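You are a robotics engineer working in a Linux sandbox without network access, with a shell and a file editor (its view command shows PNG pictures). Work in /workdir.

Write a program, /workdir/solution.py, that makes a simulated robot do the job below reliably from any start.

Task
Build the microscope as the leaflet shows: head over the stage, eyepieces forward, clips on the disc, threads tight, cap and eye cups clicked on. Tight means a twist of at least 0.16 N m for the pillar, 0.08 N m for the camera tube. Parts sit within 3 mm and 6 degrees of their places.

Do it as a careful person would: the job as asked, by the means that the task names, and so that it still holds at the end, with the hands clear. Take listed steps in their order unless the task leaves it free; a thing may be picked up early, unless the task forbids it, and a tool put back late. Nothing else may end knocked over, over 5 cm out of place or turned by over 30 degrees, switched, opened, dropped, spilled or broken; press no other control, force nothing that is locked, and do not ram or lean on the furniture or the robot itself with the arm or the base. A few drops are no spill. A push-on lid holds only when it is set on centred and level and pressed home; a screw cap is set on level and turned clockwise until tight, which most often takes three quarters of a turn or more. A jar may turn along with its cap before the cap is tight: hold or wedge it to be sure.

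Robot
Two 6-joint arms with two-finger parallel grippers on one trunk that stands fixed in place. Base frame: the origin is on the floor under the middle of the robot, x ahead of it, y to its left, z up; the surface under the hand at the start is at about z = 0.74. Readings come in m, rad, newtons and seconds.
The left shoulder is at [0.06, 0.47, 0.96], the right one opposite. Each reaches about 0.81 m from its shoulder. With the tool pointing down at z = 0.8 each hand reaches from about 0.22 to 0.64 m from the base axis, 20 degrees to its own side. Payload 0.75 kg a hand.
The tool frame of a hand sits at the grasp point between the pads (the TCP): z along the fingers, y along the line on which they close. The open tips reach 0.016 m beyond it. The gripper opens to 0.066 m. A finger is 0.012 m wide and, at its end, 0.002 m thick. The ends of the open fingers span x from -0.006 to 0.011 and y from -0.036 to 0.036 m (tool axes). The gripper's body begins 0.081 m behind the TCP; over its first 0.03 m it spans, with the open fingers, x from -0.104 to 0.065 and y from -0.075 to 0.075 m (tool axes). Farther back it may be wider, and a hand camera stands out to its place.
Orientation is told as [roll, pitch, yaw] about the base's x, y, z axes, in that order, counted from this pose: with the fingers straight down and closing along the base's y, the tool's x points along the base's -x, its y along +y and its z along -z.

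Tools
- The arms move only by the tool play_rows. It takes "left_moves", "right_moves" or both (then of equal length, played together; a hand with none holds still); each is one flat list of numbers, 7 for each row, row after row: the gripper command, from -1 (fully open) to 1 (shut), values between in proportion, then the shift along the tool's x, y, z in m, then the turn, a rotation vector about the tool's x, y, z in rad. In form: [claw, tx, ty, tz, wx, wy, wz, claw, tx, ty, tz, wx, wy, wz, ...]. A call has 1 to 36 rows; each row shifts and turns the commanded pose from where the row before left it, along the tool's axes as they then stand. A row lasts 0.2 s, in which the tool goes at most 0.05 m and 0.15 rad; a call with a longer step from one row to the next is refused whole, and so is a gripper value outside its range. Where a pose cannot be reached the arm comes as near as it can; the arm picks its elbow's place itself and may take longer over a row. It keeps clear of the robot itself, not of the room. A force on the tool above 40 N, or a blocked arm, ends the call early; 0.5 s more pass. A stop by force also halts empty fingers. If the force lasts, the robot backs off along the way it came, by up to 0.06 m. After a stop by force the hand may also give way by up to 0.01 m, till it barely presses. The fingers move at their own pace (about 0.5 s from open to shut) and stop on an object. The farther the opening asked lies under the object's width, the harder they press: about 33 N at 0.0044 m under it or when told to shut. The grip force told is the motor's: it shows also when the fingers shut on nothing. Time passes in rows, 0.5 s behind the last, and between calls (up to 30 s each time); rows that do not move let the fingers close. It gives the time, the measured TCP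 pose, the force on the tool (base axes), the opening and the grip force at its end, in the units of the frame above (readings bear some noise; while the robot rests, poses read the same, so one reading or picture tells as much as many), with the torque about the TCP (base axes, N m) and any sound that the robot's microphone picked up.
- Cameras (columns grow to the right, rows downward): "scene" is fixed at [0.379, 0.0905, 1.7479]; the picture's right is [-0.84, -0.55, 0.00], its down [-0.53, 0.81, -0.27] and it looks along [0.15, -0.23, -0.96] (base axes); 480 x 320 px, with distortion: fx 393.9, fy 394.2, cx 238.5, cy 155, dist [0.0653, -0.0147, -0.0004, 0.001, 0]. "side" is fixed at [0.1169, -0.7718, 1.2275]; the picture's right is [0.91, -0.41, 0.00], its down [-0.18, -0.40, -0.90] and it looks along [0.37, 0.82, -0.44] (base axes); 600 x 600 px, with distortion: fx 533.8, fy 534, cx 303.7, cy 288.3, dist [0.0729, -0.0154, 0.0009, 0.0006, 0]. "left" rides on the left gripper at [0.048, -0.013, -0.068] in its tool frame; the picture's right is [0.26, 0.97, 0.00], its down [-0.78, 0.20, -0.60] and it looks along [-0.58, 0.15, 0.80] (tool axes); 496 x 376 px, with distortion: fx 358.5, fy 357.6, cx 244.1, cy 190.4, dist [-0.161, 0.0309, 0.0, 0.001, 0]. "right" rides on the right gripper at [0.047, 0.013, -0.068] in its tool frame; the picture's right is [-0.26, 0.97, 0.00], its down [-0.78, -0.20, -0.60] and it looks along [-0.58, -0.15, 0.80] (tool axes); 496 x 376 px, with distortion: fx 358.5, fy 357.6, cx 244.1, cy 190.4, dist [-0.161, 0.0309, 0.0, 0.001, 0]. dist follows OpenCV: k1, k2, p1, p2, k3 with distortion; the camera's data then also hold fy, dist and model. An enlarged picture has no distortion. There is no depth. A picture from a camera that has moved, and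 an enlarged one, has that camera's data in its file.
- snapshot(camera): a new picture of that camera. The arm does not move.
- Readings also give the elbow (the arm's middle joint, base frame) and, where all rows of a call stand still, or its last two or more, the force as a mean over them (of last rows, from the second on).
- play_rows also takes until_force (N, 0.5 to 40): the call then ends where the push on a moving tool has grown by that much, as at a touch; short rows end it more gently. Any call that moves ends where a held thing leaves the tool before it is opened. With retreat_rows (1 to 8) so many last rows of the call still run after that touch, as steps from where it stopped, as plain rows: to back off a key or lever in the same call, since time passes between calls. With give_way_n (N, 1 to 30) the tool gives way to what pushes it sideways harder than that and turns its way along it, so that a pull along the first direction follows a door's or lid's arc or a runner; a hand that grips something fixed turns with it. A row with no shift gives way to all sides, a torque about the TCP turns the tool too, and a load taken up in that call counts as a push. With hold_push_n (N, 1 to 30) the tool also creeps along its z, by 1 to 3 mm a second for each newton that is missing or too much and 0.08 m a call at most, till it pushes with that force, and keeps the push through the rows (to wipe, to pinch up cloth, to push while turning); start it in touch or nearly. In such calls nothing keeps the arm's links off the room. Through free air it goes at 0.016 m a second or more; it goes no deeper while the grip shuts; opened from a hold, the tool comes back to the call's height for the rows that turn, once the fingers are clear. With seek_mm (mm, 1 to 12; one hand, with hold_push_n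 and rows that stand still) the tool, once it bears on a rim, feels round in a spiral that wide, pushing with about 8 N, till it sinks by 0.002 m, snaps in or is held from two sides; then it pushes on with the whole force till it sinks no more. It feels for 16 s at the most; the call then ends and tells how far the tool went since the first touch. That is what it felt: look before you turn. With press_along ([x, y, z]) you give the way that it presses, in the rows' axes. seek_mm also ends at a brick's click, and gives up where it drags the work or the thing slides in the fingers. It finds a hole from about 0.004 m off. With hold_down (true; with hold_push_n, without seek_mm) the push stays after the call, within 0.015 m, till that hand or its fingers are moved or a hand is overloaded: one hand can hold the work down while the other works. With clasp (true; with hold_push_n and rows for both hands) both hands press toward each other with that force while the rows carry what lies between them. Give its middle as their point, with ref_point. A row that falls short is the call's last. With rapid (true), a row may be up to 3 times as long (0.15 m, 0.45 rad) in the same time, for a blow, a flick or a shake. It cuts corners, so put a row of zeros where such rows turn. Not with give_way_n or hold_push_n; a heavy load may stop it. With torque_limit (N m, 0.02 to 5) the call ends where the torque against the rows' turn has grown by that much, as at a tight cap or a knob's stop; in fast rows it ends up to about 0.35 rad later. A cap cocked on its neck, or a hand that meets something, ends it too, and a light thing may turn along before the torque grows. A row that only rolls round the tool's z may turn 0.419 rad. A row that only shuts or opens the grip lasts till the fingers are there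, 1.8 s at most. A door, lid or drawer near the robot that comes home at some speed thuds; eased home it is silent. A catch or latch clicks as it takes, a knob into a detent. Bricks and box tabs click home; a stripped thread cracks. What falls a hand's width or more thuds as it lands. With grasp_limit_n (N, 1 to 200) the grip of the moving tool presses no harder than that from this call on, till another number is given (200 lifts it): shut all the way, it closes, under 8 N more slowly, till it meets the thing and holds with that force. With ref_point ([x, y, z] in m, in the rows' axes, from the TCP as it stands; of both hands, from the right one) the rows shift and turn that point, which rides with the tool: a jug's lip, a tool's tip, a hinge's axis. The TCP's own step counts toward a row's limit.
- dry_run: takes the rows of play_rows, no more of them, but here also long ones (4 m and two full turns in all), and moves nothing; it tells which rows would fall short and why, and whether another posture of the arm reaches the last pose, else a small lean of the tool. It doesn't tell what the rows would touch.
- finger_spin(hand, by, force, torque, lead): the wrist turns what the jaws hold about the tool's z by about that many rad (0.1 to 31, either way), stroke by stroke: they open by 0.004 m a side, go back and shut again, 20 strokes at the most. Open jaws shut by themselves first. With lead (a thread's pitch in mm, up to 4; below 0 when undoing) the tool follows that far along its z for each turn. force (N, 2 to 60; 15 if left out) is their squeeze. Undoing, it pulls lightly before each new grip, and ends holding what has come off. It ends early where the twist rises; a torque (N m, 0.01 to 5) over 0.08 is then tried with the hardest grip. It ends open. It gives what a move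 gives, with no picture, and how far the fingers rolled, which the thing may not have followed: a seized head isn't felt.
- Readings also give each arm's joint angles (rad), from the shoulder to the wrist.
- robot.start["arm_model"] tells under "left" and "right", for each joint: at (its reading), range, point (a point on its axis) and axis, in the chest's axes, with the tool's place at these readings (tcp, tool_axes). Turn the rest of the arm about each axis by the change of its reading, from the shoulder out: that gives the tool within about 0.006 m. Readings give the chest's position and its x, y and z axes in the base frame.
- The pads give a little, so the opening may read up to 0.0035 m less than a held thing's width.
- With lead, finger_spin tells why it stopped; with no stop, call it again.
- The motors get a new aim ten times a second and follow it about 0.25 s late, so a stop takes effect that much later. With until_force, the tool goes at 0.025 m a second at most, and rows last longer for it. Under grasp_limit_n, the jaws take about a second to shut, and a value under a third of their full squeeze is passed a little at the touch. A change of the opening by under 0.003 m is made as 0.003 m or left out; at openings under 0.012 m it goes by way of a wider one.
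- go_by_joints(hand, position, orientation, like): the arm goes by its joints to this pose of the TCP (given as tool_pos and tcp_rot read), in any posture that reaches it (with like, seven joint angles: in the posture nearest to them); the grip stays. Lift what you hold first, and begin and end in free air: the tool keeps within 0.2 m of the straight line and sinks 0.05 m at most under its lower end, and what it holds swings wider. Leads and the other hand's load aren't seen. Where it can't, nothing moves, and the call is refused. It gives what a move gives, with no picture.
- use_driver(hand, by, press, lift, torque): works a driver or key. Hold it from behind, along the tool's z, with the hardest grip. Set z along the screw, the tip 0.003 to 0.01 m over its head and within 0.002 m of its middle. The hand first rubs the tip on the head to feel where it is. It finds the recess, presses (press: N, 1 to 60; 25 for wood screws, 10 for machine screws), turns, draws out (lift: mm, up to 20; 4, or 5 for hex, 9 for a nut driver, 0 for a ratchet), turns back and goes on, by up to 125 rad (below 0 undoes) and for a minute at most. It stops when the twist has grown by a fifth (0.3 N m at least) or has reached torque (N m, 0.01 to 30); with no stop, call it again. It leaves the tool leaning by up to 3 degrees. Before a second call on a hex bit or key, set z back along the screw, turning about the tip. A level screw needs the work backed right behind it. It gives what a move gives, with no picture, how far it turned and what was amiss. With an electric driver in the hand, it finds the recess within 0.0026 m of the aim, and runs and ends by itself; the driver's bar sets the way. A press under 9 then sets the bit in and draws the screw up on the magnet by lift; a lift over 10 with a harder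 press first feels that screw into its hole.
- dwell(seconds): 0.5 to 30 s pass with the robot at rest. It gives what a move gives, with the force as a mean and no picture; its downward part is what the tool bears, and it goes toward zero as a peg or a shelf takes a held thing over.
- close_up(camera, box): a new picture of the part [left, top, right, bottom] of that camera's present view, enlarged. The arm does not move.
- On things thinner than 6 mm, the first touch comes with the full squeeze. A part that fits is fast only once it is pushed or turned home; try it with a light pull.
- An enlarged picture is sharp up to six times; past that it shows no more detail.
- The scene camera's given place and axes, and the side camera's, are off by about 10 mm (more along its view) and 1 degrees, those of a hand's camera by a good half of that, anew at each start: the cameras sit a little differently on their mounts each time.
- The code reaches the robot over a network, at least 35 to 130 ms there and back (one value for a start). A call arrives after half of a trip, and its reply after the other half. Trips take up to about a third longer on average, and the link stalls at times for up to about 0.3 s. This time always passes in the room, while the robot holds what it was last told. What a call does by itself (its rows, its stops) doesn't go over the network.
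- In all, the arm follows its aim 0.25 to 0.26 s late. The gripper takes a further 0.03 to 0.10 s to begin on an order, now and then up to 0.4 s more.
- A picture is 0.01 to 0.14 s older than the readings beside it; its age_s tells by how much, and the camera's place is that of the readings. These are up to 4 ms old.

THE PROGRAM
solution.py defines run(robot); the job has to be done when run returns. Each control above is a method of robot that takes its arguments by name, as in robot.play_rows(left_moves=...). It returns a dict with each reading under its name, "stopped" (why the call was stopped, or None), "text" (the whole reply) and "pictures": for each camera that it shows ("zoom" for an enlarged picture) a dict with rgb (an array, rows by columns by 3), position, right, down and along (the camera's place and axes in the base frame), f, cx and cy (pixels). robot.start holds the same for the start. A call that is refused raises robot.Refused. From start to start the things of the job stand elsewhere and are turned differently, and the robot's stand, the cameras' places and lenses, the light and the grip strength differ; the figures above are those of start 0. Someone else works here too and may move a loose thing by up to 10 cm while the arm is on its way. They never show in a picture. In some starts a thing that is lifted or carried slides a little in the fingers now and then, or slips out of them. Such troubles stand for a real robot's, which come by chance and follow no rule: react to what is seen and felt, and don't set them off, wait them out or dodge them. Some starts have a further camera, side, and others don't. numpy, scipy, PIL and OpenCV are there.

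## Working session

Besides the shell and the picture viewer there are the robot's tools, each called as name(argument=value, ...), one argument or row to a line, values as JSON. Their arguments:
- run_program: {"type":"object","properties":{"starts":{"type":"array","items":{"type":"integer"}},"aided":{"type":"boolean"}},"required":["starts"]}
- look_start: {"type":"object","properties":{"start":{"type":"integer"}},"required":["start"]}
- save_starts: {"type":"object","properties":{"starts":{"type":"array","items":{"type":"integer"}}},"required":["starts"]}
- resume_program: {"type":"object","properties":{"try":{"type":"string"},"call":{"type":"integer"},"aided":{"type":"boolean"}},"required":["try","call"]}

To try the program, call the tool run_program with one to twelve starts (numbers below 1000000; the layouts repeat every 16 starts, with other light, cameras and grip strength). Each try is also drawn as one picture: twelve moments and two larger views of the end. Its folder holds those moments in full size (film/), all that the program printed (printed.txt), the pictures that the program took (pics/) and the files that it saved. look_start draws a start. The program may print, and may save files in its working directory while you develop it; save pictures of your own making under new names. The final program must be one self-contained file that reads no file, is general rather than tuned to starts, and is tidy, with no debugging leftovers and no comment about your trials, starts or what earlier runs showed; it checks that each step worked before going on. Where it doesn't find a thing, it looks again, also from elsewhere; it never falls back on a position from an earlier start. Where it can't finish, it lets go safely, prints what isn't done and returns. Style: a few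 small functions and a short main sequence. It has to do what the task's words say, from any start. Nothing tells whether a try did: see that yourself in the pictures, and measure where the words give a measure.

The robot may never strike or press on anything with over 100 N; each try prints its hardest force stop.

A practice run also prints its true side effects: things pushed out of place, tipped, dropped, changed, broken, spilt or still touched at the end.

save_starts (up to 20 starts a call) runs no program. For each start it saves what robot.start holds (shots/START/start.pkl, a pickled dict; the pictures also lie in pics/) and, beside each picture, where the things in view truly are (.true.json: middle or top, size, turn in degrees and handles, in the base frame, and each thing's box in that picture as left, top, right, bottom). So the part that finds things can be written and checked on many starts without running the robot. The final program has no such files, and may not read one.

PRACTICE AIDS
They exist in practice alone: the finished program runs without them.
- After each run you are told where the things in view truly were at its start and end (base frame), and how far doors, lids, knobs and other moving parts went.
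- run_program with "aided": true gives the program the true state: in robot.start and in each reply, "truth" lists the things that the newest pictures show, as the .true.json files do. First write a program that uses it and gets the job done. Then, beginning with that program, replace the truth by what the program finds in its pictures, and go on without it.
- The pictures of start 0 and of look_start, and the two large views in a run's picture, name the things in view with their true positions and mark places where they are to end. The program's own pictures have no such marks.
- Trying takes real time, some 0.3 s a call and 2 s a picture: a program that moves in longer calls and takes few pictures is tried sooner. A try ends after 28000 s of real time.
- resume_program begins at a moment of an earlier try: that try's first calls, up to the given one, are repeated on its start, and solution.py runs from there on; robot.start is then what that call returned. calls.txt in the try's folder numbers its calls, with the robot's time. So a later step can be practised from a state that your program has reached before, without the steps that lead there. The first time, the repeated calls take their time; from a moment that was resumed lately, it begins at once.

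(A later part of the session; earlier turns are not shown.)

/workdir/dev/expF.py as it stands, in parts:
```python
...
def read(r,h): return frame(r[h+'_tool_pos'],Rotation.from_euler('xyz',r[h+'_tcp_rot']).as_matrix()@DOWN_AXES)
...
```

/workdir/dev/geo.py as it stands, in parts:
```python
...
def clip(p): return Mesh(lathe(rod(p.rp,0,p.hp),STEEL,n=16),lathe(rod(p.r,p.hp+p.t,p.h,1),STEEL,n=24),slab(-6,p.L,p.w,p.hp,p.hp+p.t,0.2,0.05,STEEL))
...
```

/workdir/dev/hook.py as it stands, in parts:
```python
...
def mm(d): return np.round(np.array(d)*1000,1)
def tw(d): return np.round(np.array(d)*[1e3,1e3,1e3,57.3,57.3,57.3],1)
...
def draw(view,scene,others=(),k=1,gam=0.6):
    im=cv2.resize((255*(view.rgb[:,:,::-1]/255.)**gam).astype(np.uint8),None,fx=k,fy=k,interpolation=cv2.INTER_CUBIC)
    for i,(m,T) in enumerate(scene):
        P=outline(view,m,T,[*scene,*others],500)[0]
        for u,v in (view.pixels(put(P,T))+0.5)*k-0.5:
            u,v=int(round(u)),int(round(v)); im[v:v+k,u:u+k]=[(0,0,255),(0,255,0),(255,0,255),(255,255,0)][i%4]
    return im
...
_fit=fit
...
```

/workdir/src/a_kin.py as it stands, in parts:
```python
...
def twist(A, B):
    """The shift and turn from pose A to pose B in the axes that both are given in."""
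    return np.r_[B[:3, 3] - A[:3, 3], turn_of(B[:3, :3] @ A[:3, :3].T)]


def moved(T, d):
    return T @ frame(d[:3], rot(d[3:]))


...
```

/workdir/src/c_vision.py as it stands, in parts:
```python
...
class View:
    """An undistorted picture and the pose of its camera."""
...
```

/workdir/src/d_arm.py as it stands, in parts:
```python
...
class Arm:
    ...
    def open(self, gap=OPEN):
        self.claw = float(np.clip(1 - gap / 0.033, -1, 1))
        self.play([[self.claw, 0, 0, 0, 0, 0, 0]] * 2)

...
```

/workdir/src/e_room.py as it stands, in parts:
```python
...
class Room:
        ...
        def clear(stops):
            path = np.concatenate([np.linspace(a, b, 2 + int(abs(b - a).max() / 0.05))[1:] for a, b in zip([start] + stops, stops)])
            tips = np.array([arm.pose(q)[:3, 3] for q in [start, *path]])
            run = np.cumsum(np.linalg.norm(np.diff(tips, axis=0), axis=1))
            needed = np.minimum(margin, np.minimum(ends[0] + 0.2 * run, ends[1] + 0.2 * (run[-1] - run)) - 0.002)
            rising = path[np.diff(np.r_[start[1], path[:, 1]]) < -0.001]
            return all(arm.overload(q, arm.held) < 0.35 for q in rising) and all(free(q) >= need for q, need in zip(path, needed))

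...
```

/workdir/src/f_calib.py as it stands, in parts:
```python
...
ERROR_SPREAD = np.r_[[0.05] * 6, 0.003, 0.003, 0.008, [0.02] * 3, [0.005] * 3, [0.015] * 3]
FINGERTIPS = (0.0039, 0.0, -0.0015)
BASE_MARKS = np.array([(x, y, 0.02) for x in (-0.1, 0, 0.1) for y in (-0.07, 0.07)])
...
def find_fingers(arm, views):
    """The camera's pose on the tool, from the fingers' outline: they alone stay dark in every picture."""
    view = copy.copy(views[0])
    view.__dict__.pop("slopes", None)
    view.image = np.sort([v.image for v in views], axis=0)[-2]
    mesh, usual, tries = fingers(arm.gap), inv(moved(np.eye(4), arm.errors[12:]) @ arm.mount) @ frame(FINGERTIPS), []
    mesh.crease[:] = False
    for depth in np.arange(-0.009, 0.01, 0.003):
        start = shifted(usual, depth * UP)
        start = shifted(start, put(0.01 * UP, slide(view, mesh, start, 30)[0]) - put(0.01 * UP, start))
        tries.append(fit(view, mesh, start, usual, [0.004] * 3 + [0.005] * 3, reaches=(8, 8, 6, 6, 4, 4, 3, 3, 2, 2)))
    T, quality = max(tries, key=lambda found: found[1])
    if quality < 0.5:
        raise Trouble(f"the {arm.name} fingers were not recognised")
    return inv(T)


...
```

```bash
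cd /workdir && cat dev/hook.py dev/util.py dev/t.py dev/cover.py dev/lib.py dev/mont.py dev/tr.py; ls runs | tail -12; ls runs/034*/ | head -50
```

```text
# ---- dev hooks
import re,pickle,time,base64,zlib
np.set_printoptions(precision=2,suppress=True,linewidth=200)
NAME={'microscope base':'base','stage disc':'disc','stage clip':'clip','stop collar':'collar','focus arm':'arm','microscope head':'head','eyepiece':'eyepiece','microscope camera':'camera','pillar':'pillar','pillar cap':'cap','eye cup':'cup','camera tube':'tube','eyepiece rest':'rest'}
def true_pose(t):
    k=NAME[t['name']]; yaw=np.radians(t['yaw']+(0 if k=='clip' else 90)); R=rot([0,0,yaw])
    off={'clip':-0.0155,'arm':0.056,'head':0.0114}.get(k,0)
    p=np.array(t['centre'])+R@[off,0,0]; p[2]=t['foot_top_z'][0]
    return k,frame(p,R)
def true_things(truth):
    B=[true_pose(t) for t in truth if t['name'] in NAME]
    for k,T in list(B):
        if k in('camera','pillar'): U=T.copy(); U[2,3]=0.74; B.append(({'camera':'cradle','pillar':'foot'}[k],U))
    return [Thing(k,T) for k,T in B]
class DEV: calls=0; n=0; fits=[]; log=None; clock=0; truth=None
def log(*a):
    if DEV.log is None: DEV.log=open('log.txt','w')
    print('[%d %.0fs]'%(DEV.calls,DEV.clock),*a,file=DEV.log,flush=True)
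def mm(d): return np.round(np.array(d)*1000,1)
def tw(d): return np.round(np.array(d)*[1e3,1e3,1e3,57.3,57.3,57.3],1)
class Spy:
    Refused=None
    def __init__(s,r): s.r=r; s.start=r.start; s.Refused=r.Refused
    def __getattr__(s,k):
        f=getattr(s.r,k)
        def g(**kw):
            r=f(**kw); DEV.calls+=1; DEV.clock=r.get('clock',DEV.clock)
            if r.get('truth'): DEV.truth=r['truth']
            if r['stopped']: log('STOPPED',k,r['stopped'])
            for l in r['text'].split('\n'):
                if not re.match(r'(clock|(left|right)_[a-z_ ]+|chest [a-z]+):|.*joints allow|stops so far|stopped in',l) and k in('play_rows','dwell','finger_spin'): log('TEXT',l[:200])
            return r
        return g
def draw(view,scene,others=(),k=1,gam=0.6):
    im=cv2.resize((255*(view.rgb[:,:,::-1]/255.)**gam).astype(np.uint8),None,fx=k,fy=k,interpolation=cv2.INTER_CUBIC)
    for i,(m,T) in enumerate(scene):
        P=outline(view,m,T,[*scene,*others],500)[0]
        for u,v in (view.pixels(put(P,T))+0.5)*k-0.5:
            u,v=int(round(u)),int(round(v)); im[v:v+k,u:u+k]=[(0,0,255),(0,255,0),(255,0,255),(255,255,0)][i%4]
    return im
def kind_of(m): return next((k for k,v in SHAPES.items() if v is m),'fingers')
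_fit=fit
def fit(view,mesh,T,prior,spread,others=(),reaches=(8,6,4,3,2,2,1.5,1.5)):
    U,q=_fit(view,mesh,T,prior,spread,others,reaches)
    if not hasattr(view,'id') or view.owner!=id(view): view.id=DEV.n; DEV.n+=1; view.owner=id(view); view.fits={}; view.call=DEV.calls; DEV.fits.append(view)
    k=kind_of(mesh); view.fits[k]=(mesh,U,q,others,prior,spread)
    return U,q
def dump():
    out=[]
    for v in DEV.fits:
        im=draw(v,[f[:2] for f in v.fits.values()],list(v.fits.values())[0][3])
        cv2.putText(im,'%d c%d '%(v.id,v.call)+' '.join('%s %.2f'%(k,f[2]) for k,f in v.fits.items()),(3,12),0,0.45,(0,255,255),1)
        cv2.imwrite('v%03d.jpg'%v.id,im,[1,92])
        out.append(dict(id=v.id,call=v.call,rgb=cv2.imencode('.png',v.rgb)[1],T=v.T,f=v.f,c=v.centre,fits={k:(f[1],f[2],[(kind_of(m),T,m.v if kind_of(m)=='fingers' else None) for m,T in f[3]],f[4],f[5]) for k,f in v.fits.items()}))
    pickle.dump(out,open('views.pkl','wb'))
def checkpoint(room,name):
    idx=lambda t:None if t is None else room.things.index(t)
    st=dict(calls=DEV.calls,edges=(room.right_edge,room.left_edge),things=[(t.kind,t.T,idx(t.parent),{k:v for k,v in t.__dict__.items() if k not in('kind','T','mesh','parent','riders')}) for t in room.things],
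        arms=[({k:v for k,v in a.__dict__.items() if k not in('robot','held','reply','last_view')},idx(a.held)) for a in room.arms])
    pickle.dump(st,open('cp_%s.pkl'%name,'wb')); log('CHECKPOINT',name,'call',DEV.calls)
def restore(robot,blob):
    st=pickle.loads(zlib.decompress(base64.b64decode(blob))); room=Room.__new__(Room); room.robot=robot; DEV.calls=st['calls']; room.right_edge,room.left_edge=st['edges']
    room.things=[Thing(k,T) for k,T,p,d in st['things']]
    for t,(k,T,p,d) in zip(room.things,st['things']):
        t.__dict__.update(d)
        if p is not None: t.join(room.things[p])
    room.arms=[]
    for d,h in st['arms']:
        a=Arm.__new__(Arm); a.__dict__.update(d); a.robot=robot; a.last_view=View(dict(right=[1,0,0],down=[0,1,0],along=[0,0,1],position=[0,0,0],f=310,cx=247.5,cy=187,rgb=np.zeros((375,496,3),np.uint8))); a.held=None if h is None else room.things[h]; room.arms.append(a)
    return room
def truth(room):
    "fresh truth from the scene and side cameras"
    out={}
    for c in('scene','side'):
        if c in CAMS:
            for t in room.robot.snapshot(camera=c).get('truth',[]):
                if t['name'] in NAME: out.setdefault(next((k for k in out if k[0]==NAME[t['name']] and np.linalg.norm(np.subtract(k[1],t['centre']))<.004),(NAME[t['name']],tuple(t['centre']))),t)
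    return list(out.values())
CAMS=('scene','side')
def run(robot):
    robot=Spy(robot)
    try: main(robot)
    finally: dump()
_plan=plan
def way_text(way,*Ts):
    g=way.grasp; qs=[way.arm.joints(T@g) for T in Ts]
    return '%s%d%s h%d '%(way.arm.name[0].upper(),round(np.degrees(np.arccos(-g[2,2]))),'^' if g[2,0]>.01 else '',np.degrees(np.arctan2(g[1,2],g[0,2])) if g[2,2]>-.999 else 999)+' '.join(str(np.degrees(q).round().astype(int)) for q in qs)
def plan(room,thing,goal):
    t=time.process_time(); way,st=_plan(room,thing,goal)
    log('plan',thing.kind,'direct' if st is goal else 'SPOT',way_text(way,thing.T,st.rate(way)[1]),'cost %.1f cpu %.1f'%(st.rate(way)[0],time.process_time()-t))
    return way,st
_locate=locate
def locate(room,arm,thing,view,spread=STANDING,span=25):
    T=thing.T.copy(); q=_locate(room,arm,thing,view,spread,span); log(' locate',thing.kind,'v%d q%.2f'%(view.id,q),tw(twist(T,thing.T)),'at',mm(thing.T[:3,3])); return q
_ch=check_hold
def check_hold(room,arm,view,spread):
    T=arm.pose()@arm.hold; q=_ch(room,arm,view,spread); log(' hold',arm.held.kind,'v%d q%.2f'%(view.id,q),tw(twist(T,arm.pose()@arm.hold)),'gap',mm(arm.gap)); return q
_feed=Arm.feed
def feed(s,goal,*a,**k):
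    c=DEV.calls; r=_feed(s,goal,*a,**k); log(' feed',DEV.calls-c,'miss',mm(r),tw(twist(s.pose(),goal))[3:],'F',s.force); return r
Arm.feed=feed
_drive=Arm.drive
def drive(s,direction,depth,force,*a,**k):
    c=DEV.calls; T=s.pose(); h=s.sounds; r=_drive(s,direction,depth,force,*a,**k); log(' drive',DEV.calls-c,'of',mm(depth),force,'N got',mm(r),tw(twist(T,s.pose())),'F',s.force,'CLICK'*(s.sounds>h)); return r
Arm.drive=drive
def show(room,*kinds):
    for t in truth(room):
        if NAME[t['name']] in kinds:
            k,T=true_pose(t); log('  TRUE',k,mm(T[:3,3]),'yaw',(t['yaw']+90),'tilt',t['tilt'],'z',t['foot_top_z'])
def peek(room,p,tag,half=60):
    if 'side' not in CAMS: return
    s=room.side; d=np.array(p)-s['position']; z=d@s['along']; u=s['cx']+s['f']*(d@s['right'])/z; v=s['cy']+s['f']*(d@s['down'])/z
    im=room.robot.close_up(camera='side',box=[int(a) for a in(u-half,v-half,u+half,v+half)])['pictures']['zoom']['rgb']
    cv2.imwrite('p%04d_%s.jpg'%(DEV.calls,tag),im[:,:,::-1])
def begin(robot,both=True):
    global CAMS
    if BLOB: room=restore(robot,BLOB); room.side=robot.snapshot(camera='side')['pictures']['side']; return room
    CAMS=[c for c in CAMS if c in robot.start['pictures']]
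    room=Room(robot); room.side=robot.start['pictures'].get('side')
    for a in room.arms: a.jump(room.home(a))
    room.things=true_things(truth(room)); log([t.kind for t in room.things])
    for a in room.arms[::-1]:
        calibrate(room,a); log('errors',np.degrees(a.errors[:9]),mm(a.errors[9:12]),tw(a.errors[12:]))
        if a.name=='left': room.park(a)
    checkpoint(room,'cal'); return room
def M(x=0,y=0,z=0,yaw=0): return yawed(np.array([x,y,z])/1000,np.radians(yaw))
def arc(room,arm,thing,grasp,gap):
    best=run=[]; near=None
    out=np.arctan2(*(thing.T[:3,3]-arm.shoulder)[1::-1])
    for a in out+np.radians(np.arange(120,-121,-8)):
        T=yawed(thing.T[:3,3],a)@grasp; q=arm.joints(T,near)
        ok=strain(q)<3 and room.clearance(arm,q,gap,[thing])>.006
        if not ok: run=[]; near=None; continue
        if near is not None and abs(q-near).max()>.45: run=[]
        run=run+[a]; near=q
        if len(run)>len(best): best=run
    return best

_ru=Arm.run_up
def run_up(s,goal,direction,distance,*a):
    r=_ru(s,goal,direction,distance,*a); log(' run_up off',mm(s.pose()[:3,3]-(goal[:3,3]-distance*s.course[0])),'F',s.force); return r
Arm.run_up=run_up
TRACE=[]
_play=Arm.play
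def play(s,rows,**o):
    r=_play(s,rows,**o); TRACE.append((DEV.calls,DEV.clock,s.name,len(rows),inverse(s.shoulder,s.aim,s.q),s.q,s.pose(),s.force,s.torque,s.gap,s.held and s.held.kind)); return r
Arm.play=play
_dump=dump
def dump(): _dump(); pickle.dump(TRACE,open('trace.pkl','wb'))
exec(open('dev/lib.py').read())
def load(v):
    w=View(dict(right=v['T'][:3,0],down=v['T'][:3,1],along=v['T'][:3,2],position=v['T'][:3,3],f=v['f'],cx=v['c'][0],cy=v['c'][1],rgb=cv2.imdecode(v['rgb'],1))); return w
_f2=fit
def fit(*a,**k):
    r=_fit(*a,**k); print('   ',mm(inv(r[0])[:3,3]),'%.2f'%r[1],end=''); return r
for r in sorted(glob.glob('runs/034*')):
    V=pickle.load(open(r+'/views.pkl','rb')); cp=pickle.load(open(r+'/cp_cal.pkl','rb'))
    for (A,_),ids in zip(cp['arms'],(range(10,19),range(9))):
        a=Arm.__new__(Arm); a.__dict__.update(A); a.errors=a.errors.copy(); a.errors[12:]=twist(np.eye(4),moved(np.eye(4),a.errors[12:])@a.mount@inv(a.given_mount)); old=a.mount; a.mount=a.given_mount
        m=find_fingers(a,[load(V[i]) for i in ids]); print('\n',r,a.name,mm(m[:3,3]),'was',mm(old[:3,3]),'errors',tw(twist(np.eye(4),moved(np.eye(4),a.errors[12:])@a.mount@inv(m))))
exec(open('dev/lib.py').read())
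import json
class Fake:
    def __init__(s,n): s.start=pickle.load(open('shots/%d/start.pkl'%n,'rb'))
def M(x=0,y=0,z=0,yaw=0): return yawed(np.array([x,y,z])/1000,np.radians(yaw))
def setup(n):
    room=Room(Fake(n)); tr={}
    for f in glob.glob('shots/%d/pics/*.true.json'%n):
        j=json.load(open(f)); j=j if isinstance(j,list) else j.get('things',j.get('truth'))
        for t in j:
            if t['name'] in NAME: tr[(t['name'],tuple(t['centre']))]=t
    room.things=true_things(tr.values())
    for a in room.arms: a.q=room.home(a); a.reading=a.pose()
    return room
def steps(room):
    o=room.one; base=o('base'); L=[('disc',base,M(-28,0,22),.003),('clip',base,M(-28,54,23,-90),.008),('clip',base,M(-28,-54,23,90),.008),('pillar',base,M(71.8,0,27),.012),
      ('collar','pillar',M(0,0,85),.086),('arm','pillar',M(0,0,99),.072),('cap','pillar',M(0,0,171),.007),('head','arm',M(-100,0,-28),.046),('tube','head',M(15.8,0,90.5),.009),('camera','tube',M(0,0,24),.02)]
    for s in (1,-1):
        U=ocular(s).copy(); U[:3,3]/=1000; L.append(('eyepiece','head',U@M(0,0,-19),.019))
    L+=[('cup','eyepiece',M(0,0,35),.008)]*2
    return L
if __name__=='__main__':
  for n in map(int,sys.argv[1:]):
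    room=setup(n); out=[]; t0=time.time()
    for kind,target,seat,depth in steps(room):
        c=[t for t in room.all(kind) if t.parent is None]
        if not c: out.append(kind+':missing'); continue
        thing=c[0]
        if isinstance(target,str):
            target=[t for t in room.all(target) if not(kind=='cup' and t.riders)]
            if not target: continue
            target=target[0]
        goal=Station(room,thing,spins(target.T@seat,GRIPS[kind].headings is None),depth+.028,[target])
        if kind in('arm','head'): goal=Station(room,thing,[target.T@seat@M(yaw=a) for a in range(-48,49,8)],depth+.028,[target],swing=target.T@seat)
        txt=kind[:3]+':'
        try:
          for k in range(3):
            way,st=_plan(room,thing,goal); e=st.rate(way)[1]; qs=way.arm.joints(thing.T@way.grasp),way.arm.joints(e@way.grasp)
            txt+=way_text(way).split()[0]+('f' if abs(qs[0][3])>1.8 else '')+('F' if abs(qs[1][3])>1.8 else '')
            if st is goal: txt+='(%.1f)'%st.rate(way)[0]; break
            txt+='>'; thing.T=e
        except Trouble: txt+='NONE'
        out.append(txt)
        thing.move_to(target.T@seat); thing.join(target)
    print(n,' '.join(out),'%.0fs'%(time.time()-t0),flush=True)
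import glob,sys
exec(''.join(open(f).read() for f in sorted(glob.glob('/workdir/src/*.py')))+open('/workdir/dev/hook.py').read())
import sys,cv2,numpy as np,glob,os
# usage: mont.py out cols width [r] files...
out=sys.argv[1]; cols=int(sys.argv[2]); w=int(sys.argv[3]); fs=sys.argv[4:]
rot=False; gam=1.0
while fs[0] in('r','g'):
    if fs[0]=='r': rot=True
    if fs[0]=='g': gam=0.55
    fs=fs[1:]
ims=[]
for f in fs:
    im=cv2.imread(f)
    if rot: im=im[::-1,::-1].copy()
    if gam!=1: im=(255*(im/255.)**gam).astype(np.uint8)
    im=cv2.resize(im,(w,int(w*im.shape[0]/im.shape[1])),interpolation=cv2.INTER_AREA if w<im.shape[1] else cv2.INTER_CUBIC)
    cv2.putText(im,os.path.basename(f)[:-4],(3,12),0,0.42,(0,255,255),1)
    ims.append(im)
h=max(i.shape[0] for i in ims)
ims=[np.pad(i,((0,h-i.shape[0]),(0,0),(0,0))) for i in ims]
while len(ims)%cols: ims.append(np.zeros_like(ims[0]))
cv2.imwrite('/workdir/pics/'+out+'.png',np.vstack([np.hstack(ims[i:i+cols]) for i in range(0,len(ims),cols)]))
import pickle,sys,numpy as np
np.set_printoptions(precision=2,suppress=True,linewidth=200,floatmode='fixed',sign=' ')
T=pickle.load(open(sys.argv[1]+'/trace.pkl','rb')); a,b=int(sys.argv[2]),int(sys.argv[3])
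for p,t in zip(T,T[1:]):
    if a<=t[0]<=b: print(t[0],t[3],'dcmd',np.degrees(t[4]-p[4])[:5],'dq',np.degrees(t[5]-p[5])[:5],'q-c',np.degrees(t[5]-t[4])[:5],'dp',np.round(1e3*(t[6]-p[6])[:3,3],1),t[7].round(0))
026_start4
027_start4
028_start4
029_start4
030_start4
031_start4
032_start4
033_start4
034_start0
034_start13
034_start5
035_start0
runs/034_start0/:
calls.txt
cp_cal.pkl
film
film.png
log.txt
pics
printed.txt
solution.py
trace.pkl
v000.jpg
v001.jpg
v002.jpg
v003.jpg
v004.jpg
v005.jpg
v006.jpg
v007.jpg
v008.jpg
v009.jpg
v010.jpg
v011.jpg
v012.jpg
v013.jpg
v014.jpg
v015.jpg
v016.jpg
v017.jpg
v018.jpg
v019.jpg
v020.jpg
v021.jpg
v022.jpg
v023.jpg
v024.jpg
v025.jpg
views.pkl

runs/034_start13/:
calls.txt
cp_cal.pkl
cp_left_stage_clip.pkl
cp_right_stage_clip.pkl
cp_stage_disc.pkl
film
film.png
log.txt
p0091_disc.jpg
p0153_clip.jpg
p0240_clip.jpg
```

View /workdir/start0/pics/000_scene.png

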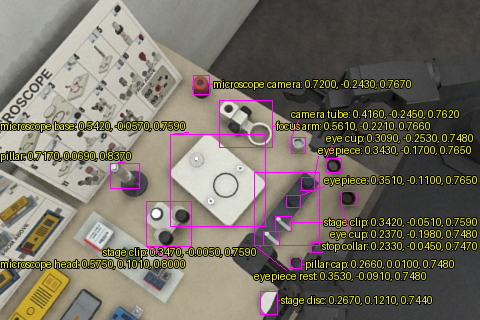

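View /workdir/start0/pics/000_side.png

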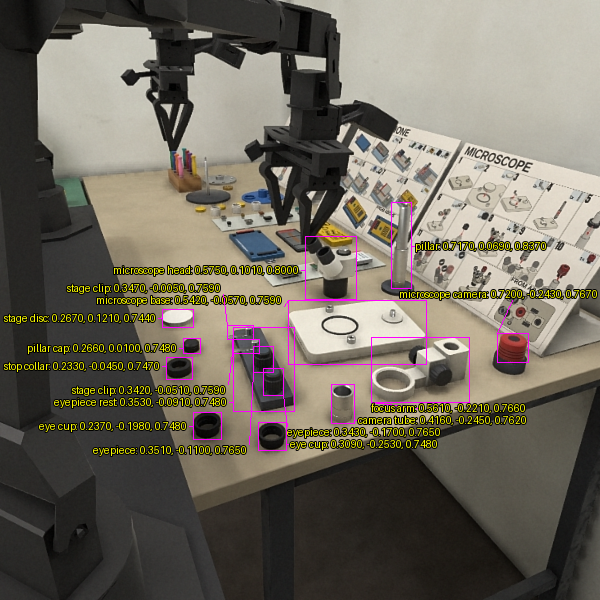

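```bash
cd /workdir && python dev/t.py; ls runs/*/cp_cal.pkl; cat runs/034_start13/log.txt | tail -40
```

```text
    [ 37.5  17.3 -57.6] 0.64    [ 40.5  12.3 -61.2] 0.78    [ 40.5  12.3 -61.2] 0.78    [ 42.1  15.7 -67.8] 0.75    [ 42.1  15.7 -67.8] 0.75    [ 43.6  15.4 -72. ] 0.58    [ 45.   14.4 -75.8] 0.55
 runs/034_start0 right [ 40.5  12.3 -61.2] was [ 40.6  12.2 -61.4] errors [ 4.4  3.7 -7.  -0.1  0.   0.4]
    [ 40.6 -16.7 -49.6] 0.68    [ 43.9 -11.4 -52.5] 0.71    [ 45.7 -15.3 -59.2] 0.89    [ 45.7 -15.3 -59.2] 0.89    [ 45.7 -15.3 -59.2] 0.89    [ 45.7 -15.3 -59.2] 0.89    [ 47.4 -14.2 -63.4] 0.67
 runs/034_start0 left [ 45.7 -15.3 -59.2] was [ 45.8 -15.2 -59.2] errors [ 3.8  0.3  0.4 -0.2 -0.1  0.5]
    [ 47.3  11.4 -66.2] 0.60    [ 47.2  15.1 -69.7] 0.53    [ 49.4  14.1 -75.4] 0.76    [ 49.4  14.1 -75.3] 0.76    [ 49.4  14.1 -75.3] 0.76    [ 49.4  14.1 -75.3] 0.76    [ 50.5  13.4 -78.3] 0.56
 runs/034_start13 right [ 49.4  14.1 -75.3] was [ 49.5  13.9 -75.3] errors [ 3.9  1.   0.3 -0.2  0.   0.1]
    [ 40.3  -3.6 -58.9] 0.68    [ 40.3  -3.6 -59. ] 0.68    [ 42.1  -6.3 -65.4] 0.62    [ 42.8  -7.5 -67.2] 0.79    [ 42.8  -7.5 -67.2] 0.78    [ 43.9  -6.7 -70.6] 0.59    [ 44.5  -6.1 -72.3] 0.57
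 runs/034_start13 left [ 42.8  -7.5 -67.2] was [ 43.   -7.4 -67. ] errors [ 4.2 -0.5  0.9 -0.   0.1  0.2]
    [ 40.   15.1 -59.1] 0.69    [ 44.3  13.5 -69.2] 0.74    [ 44.7  13.1 -69.9] 0.80    [ 44.7  13.1 -70. ] 0.80    [ 44.7  13.1 -69.9] 0.80    [ 44.7  13.1 -69.9] 0.80    [ 46.2  11.9 -74.5] 0.59
 runs/034_start5 right [ 44.7  13.1 -69.9] was [ 44.7  12.9 -69.8] errors [ 3.8 -0.1  1.3 -0.1  0.   0.1]
    [ 40.6 -10.1 -60.5] 0.95    [ 40.6 -10.1 -60.5] 0.95    [ 40.6 -10.1 -60.5] 0.95    [ 40.6 -10.1 -60.5] 0.95    [ 40.6 -10.1 -60.5] 0.95    [ 41.5 -11.6 -64. ] 0.62    [ 44.5  -8.3 -69.3] 0.45
 runs/034_start5 left [ 40.6 -10.1 -60.5] was [ 40.8 -10.1 -60.1] errors [ 4.1 -0.4 -1.9  0.2 -0.  -0.3]
runs/011_start4/cp_cal.pkl
runs/013_start4/cp_cal.pkl
runs/019_start4/cp_cal.pkl
runs/022_start12/cp_cal.pkl
runs/034_start0/cp_cal.pkl
runs/034_start13/cp_cal.pkl
runs/034_start5/cp_cal.pkl
[208 294s]  feed 2 miss [ 0.5 -3.1 -8.1] [-0.1 -0.1 -0.1] F [0.6 0.6 0.5]
[209 294s]  hold clip v38 q0.72 [ 0.8 -0.1  0.9  0.1  0.2 -0.4] gap 11.5
[209 294s]  locate base v38 q0.53 [ 0.1 -0.3 -0.1  0.  -0.  -0. ] at [513.9 -58.2 739.7]
[217 300s]  feed 8 miss [0.4 0.4 1.5] [-0.3 -0.2  0.2] F [1.3 1.8 1.7]
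[232 313s]  drive 15 of 12.0 5 N got 9.5 [ 1.3 -1.  -9.4 -0.2 -0.5  0.1] F [ 0.5  1.5 12.6] 
[234 313s]   TRUE base [514. -59. 740.] yaw -1.0 tilt 0 z [0.74, 0.779]
[234 313s]   TRUE clip [487.3  -2.5 763. ] yaw -1.0 tilt 0 z [0.763, 0.785]
[234 313s]   TRUE clip [ 484.5 -114.5  763. ] yaw 178.0 tilt 0 z [0.763, 0.785]
[237 316s]  locate base v39 q0.74 [ 0.1  0.3  0.7  0.1 -0.   0. ] at [514.  -57.9 740.4]
[237 316s]  locate clip v39 q0.67 [ 0.2 -1.  -0.7  0.  -0.  -1.3] at [ 485.3 -112.6  762.5]
[237 316s] OFFSET [-1.  -0.2 -0.7 -0.  -0.  -1.3]
[239 316s]   TRUE base [514. -59. 740.] yaw -1.0 tilt 0 z [0.74, 0.779]
[239 316s]   TRUE clip [487.3  -2.5 763. ] yaw -1.0 tilt 0 z [0.763, 0.785]
[239 316s]   TRUE clip [ 484.5 -114.5  763. ] yaw 178.0 tilt 0 z [0.763, 0.785]
[239 316s]   TRUE arm [ 576.1 -201.5  740. ] yaw 15.0 tilt 0 z [0.74, 0.792]
[240 316s] CHECKPOINT right_stage_clip call 240
[240 316s] ==== STEP pillar
[240 316s] plan pillar direct L70^ h0 [-21  63  53 -81  49 -70] [-37  71  34 -72  38 -89] cost 3.2 cpu 1.8
[244 330s]  locate pillar v40 q0.47 [ 0.9 -0.2 -0.3 -0.   0.   0. ] at [631.9  96.8 747.7]
[245 332s]  run_up off [-0.5  0.3 -3.3] F [-4.8  1.8  1. ]
[246 332s]  locate pillar v41 q0.50 [-0.1 -0.9 -0.2  0.  -0.  -0. ] at [631.8  95.9 747.5]
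[255 339s]  feed 8 miss [ 0.2 -0.3 -0.9] [-0.4 -0.5  0.3] F [-4.2  1.1  0.6]
[258 343s]  hold pillar v42 q0.52 [-0.8  0.7  0.6  0.3  0.3  0. ] gap 21.4
[260 346s]  hold pillar v43 q0.54 [-0.1  0.1  0.4 -0.1  0.   0. ] gap 21.4
[260 346s]  locate base v43 q0.62 [ 1.7 -2.   1.3 -0.   0.  -0.1] at [515.7 -59.9 741.7]
[262 348s]  run_up off [ 0.6  0.5 -3.5] F [ 0.5 -0.6 -0.8]
[263 349s]  feed 1 miss [ 1.3  1.  -8. ] [-0.6 -0.1  0.1] F [ 1.  -0.4 -1.4]
[264 349s]  hold pillar v44 q0.52 [-0.   0.1  0.   0.   0.   0. ] gap 21.4
[264 349s]  locate base v44 q0.49 [-0.3 -0.   0.2 -0.   0.  -0. ] at [515.4 -60.  741.8]
[267 352s]  feed 3 miss [ 1.6 -0.6  0. ] [-0.8 -0.5 -0. ] F [-3.7  2.2 -0.2]
[268 354s]  run_up off [ 1.3  1.6 -2.5] F [ 0.   0.9 -1.3]
[270 356s]  feed 2 miss [ 1.2  1.6 -6.5] [-0.4 -0.1 -0. ] F [-0.9  0.5 -0.5]
[271 356s]  hold pillar v45 q0.52 [-0.  0.  0. -0.  0.  0.] gap 21.4
[271 356s]  locate base v45 q0.51 [ 0.4  0.2 -0.2 -0.   0.  -0. ] at [515.9 -59.7 741.7]
[276 361s]  feed 5 miss [ 0.7 -0.2 -0.4] [-0.4 -0.1 -0. ] F [-1.9  1.5 -2.1]
[284 368s]  drive 8 of 13.0 5 N got 9.7 [ 1.4  1.6 -9.1 -0.8 -0.2  0.3] F [-2.4  2.6  5.4] 
[286 368s]   TRUE base [514. -59. 740.] yaw -1.0 tilt 0 z [0.74, 0.779]
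[286 368s]   TRUE pillar [586. -60. 772.] yaw -15.0 tilt 0 z [0.772, 0.95]
[289 371s]  locate base v46 q0.50 [-1.2 -1.5 -0.4 -0.   0.   0.2] at [514.7 -61.2 741.3]
[289 371s]  locate pillar v46 q0.13 [0. 0. 0. 0. 0. 0.] at [586.4 -62.3 773.3]
```

```bash
cd /workdir && cat > dev/t.py <<'E'
exec(open('dev/lib.py').read())
def load(v):
    w=View(dict(right=v['T'][:3,0],down=v['T'][:3,1],along=v['T'][:3,2],position=v['T'][:3,3],f=v['f'],cx=v['c'][0],cy=v['c'][1],rgb=cv2.imdecode(v['rgb'],1))); return w
C=[]
def fit(*a,**k):
    r=_fit(*a,**k); C.append((a[0],a[1],r)); return r
ims=[]
for r in sorted(glob.glob('runs/034*'))[:2]:
    V=pickle.load(open(r+'/views.pkl','rb')); cp=pickle.load(open(r+'/cp_cal.pkl','rb'))
    for (A,_),ids in list(zip(cp['arms'],(range(10,19),range(9))))[:1]:
        a=Arm.__new__(Arm); a.__dict__.update(A); a.errors=a.errors.copy(); a.errors[12:]=twist(np.eye(4),moved(np.eye(4),a.errors[12:])@a.mount@inv(a.given_mount)); old=a.mount; a.mount=a.given_mount
        C.clear(); m=find_fingers(a,[load(V[i]) for i in ids])
        for v,mesh,(T,q) in (C[1],C[3]):
            w=copy.copy(v); w.rgb=np.clip((v.image/16)**2-6,0,255).astype(np.uint8); ims.append(draw(w,[(mesh,T)],k=2)[300:])
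cv2.imwrite('pics/a.png',cv2.resize(np.vstack([np.hstack(ims[:2]),np.hstack(ims[2:])]),None,fx=.8,fy=.8,interpolation=cv2.INTER_AREA))
E
python dev/t.py
```

```text
(no output)
```

View /workdir/pics/a.png

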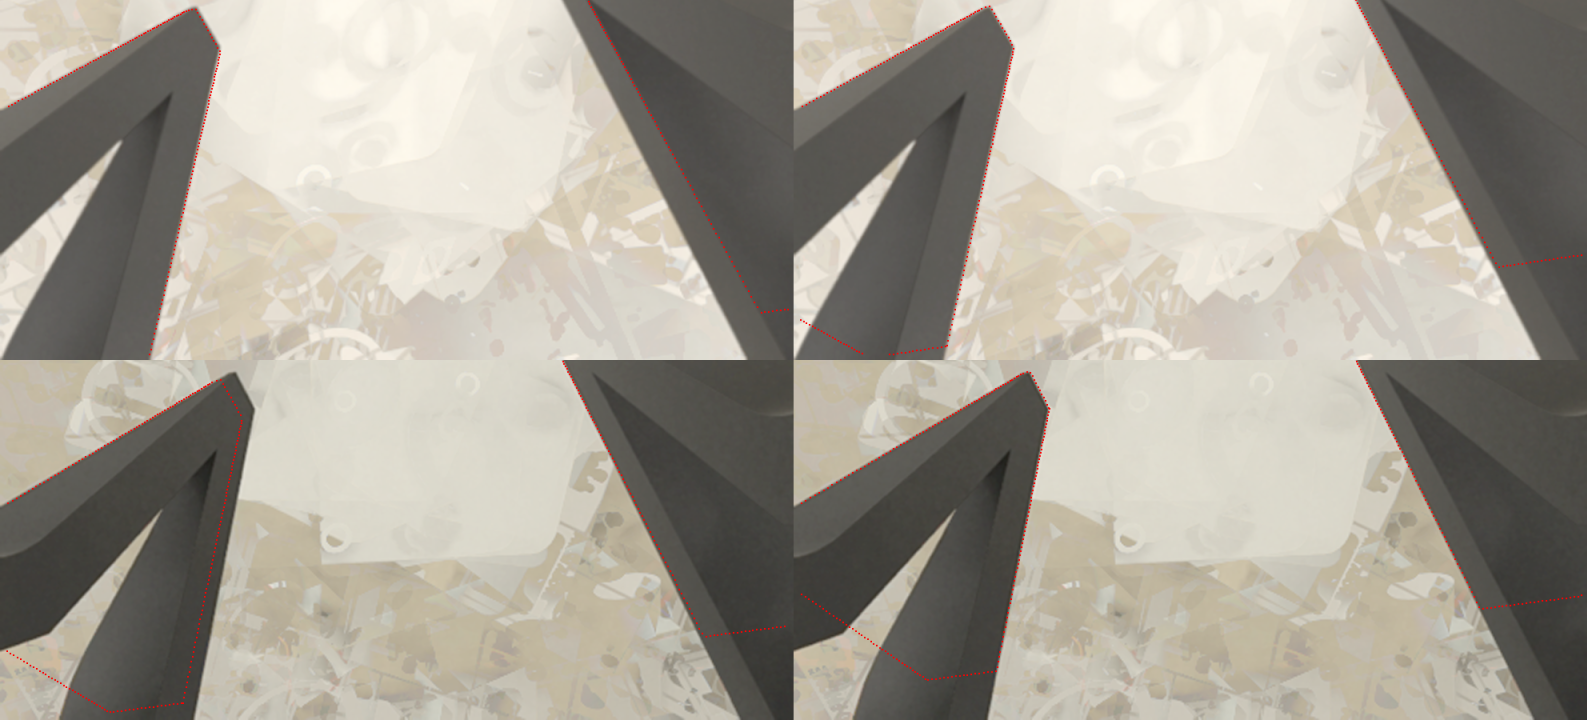

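```bash
cd /workdir && python - <<'E'
import re
p='src/f_calib.py'; s=open(p).read()
s=s.replace('''    view.image = np.sort([v.image for v in views], axis=0)[-2]
''','''    bright = np.sort([v.image for v in views], axis=0)[-2]
    level = cv2.threshold(bright.mean(2).clip(0, 255).astype(np.uint8), 0, 255, cv2.THRESH_OTSU)[0]
    view.image = bright.clip(level - 12, level + 12)
''')
s=s.replace("FINGERTIPS = (0.0039, 0.0, -0.0015)","FINGERTIPS = (0.0039, 0.0, 0.0)")
s=s.replace("np.arange(-0.009, 0.01, 0.003)","np.arange(-0.006, 0.007, 0.003)")
open(p,'w').write(s)
E
cat > dev/t.py <<'E'
exec(open('dev/lib.py').read())
def load(v):
    w=View(dict(right=v['T'][:3,0],down=v['T'][:3,1],along=v['T'][:3,2],position=v['T'][:3,3],f=v['f'],cx=v['c'][0],cy=v['c'][1],rgb=cv2.imdecode(v['rgb'],1))); return w
def fit(*a,**k):
    r=_fit(*a,**k); print('   ',mm(inv(r[0])[:3,3]),'%.2f'%r[1],end=''); return r
for r in sorted(glob.glob('runs/034*')):
    V=pickle.load(open(r+'/views.pkl','rb')); cp=pickle.load(open(r+'/cp_cal.pkl','rb'))
    for (A,_),ids in zip(cp['arms'],(range(10,19),range(9))):
        a=Arm.__new__(Arm); a.__dict__.update(A); a.errors=a.errors.copy(); a.errors[12:]=twist(np.eye(4),moved(np.eye(4),a.errors[12:])@a.mount@inv(a.given_mount)); old=a.mount; a.mount=a.given_mount
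        m=find_fingers(a,[load(V[i]) for i in ids]); print('\n',r,a.name,mm(m[:3,3]),'was',mm(old[:3,3]),'errors',tw(twist(np.eye(4),moved(np.eye(4),a.errors[12:])@a.mount@inv(m))))
E
python dev/t.py
```

```text
    [ 42.1  15.6 -67.6] 0.68    [ 42.1  15.6 -67.6] 0.69    [ 42.1  15.6 -67.6] 0.68    [ 42.1  15.6 -67.6] 0.68    [ 44.1  15.  -73.4] 0.51
 runs/034_start0 right [ 42.1  15.6 -67.6] was [ 40.6  12.2 -61.4] errors [ 2.5  0.6 -0.8  0.2 -0.  -0.5]
    [ 45.7 -15.3 -59.3] 0.83    [ 45.7 -15.3 -59.3] 0.83    [ 45.7 -15.3 -59.3] 0.83    [ 45.7 -15.3 -59.3] 0.83    [ 45.7 -15.3 -59.3] 0.83
 runs/034_start0 left [ 45.7 -15.3 -59.3] was [ 45.8 -15.2 -59.2] errors [ 3.8  0.3  0.5 -0.2 -0.1  0.5]
    [ 49.4  14.  -75.3] 0.70    [ 49.4  14.  -75.3] 0.70    [ 49.4  14.  -75.3] 0.70    [ 49.4  14.  -75.3] 0.70    [ 49.4  14.  -75.2] 0.70
 runs/034_start13 right [ 49.4  14.  -75.3] was [ 49.5  13.9 -75.3] errors [ 3.9  1.   0.2 -0.1 -0.   0.1]
    [ 42.9  -7.5 -67.2] 0.72    [ 42.9  -7.5 -67.2] 0.72    [ 42.9  -7.5 -67.2] 0.72    [ 42.9  -7.5 -67.2] 0.72    [ 43.5  -7.1 -69.5] 0.55
 runs/034_start13 left [ 42.9  -7.5 -67.2] was [ 43.   -7.4 -67. ] errors [ 4.1 -0.5  0.9  0.   0.1  0.2]
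    [ 44.6  13.1 -69.8] 0.74    [ 44.6  13.1 -69.8] 0.74    [ 44.6  13.1 -69.8] 0.74    [ 44.6  13.1 -69.8] 0.74    [ 44.6  13.1 -69.8] 0.74
 runs/034_start5 right [ 44.6  13.1 -69.8] was [ 44.7  12.9 -69.8] errors [ 3.8 -0.1  1.2 -0.2 -0.   0. ]
    [ 40.5 -10.2 -60.3] 0.90    [ 40.5 -10.2 -60.3] 0.90    [ 40.5 -10.2 -60.3] 0.90    [ 41.2 -11.  -62.9] 0.61    [ 40.5 -10.2 -60.3] 0.90
 runs/034_start5 left [ 40.5 -10.2 -60.3] was [ 40.8 -10.1 -60.1] errors [ 4.2 -0.4 -2.1  0.2 -0.  -0.3]
```

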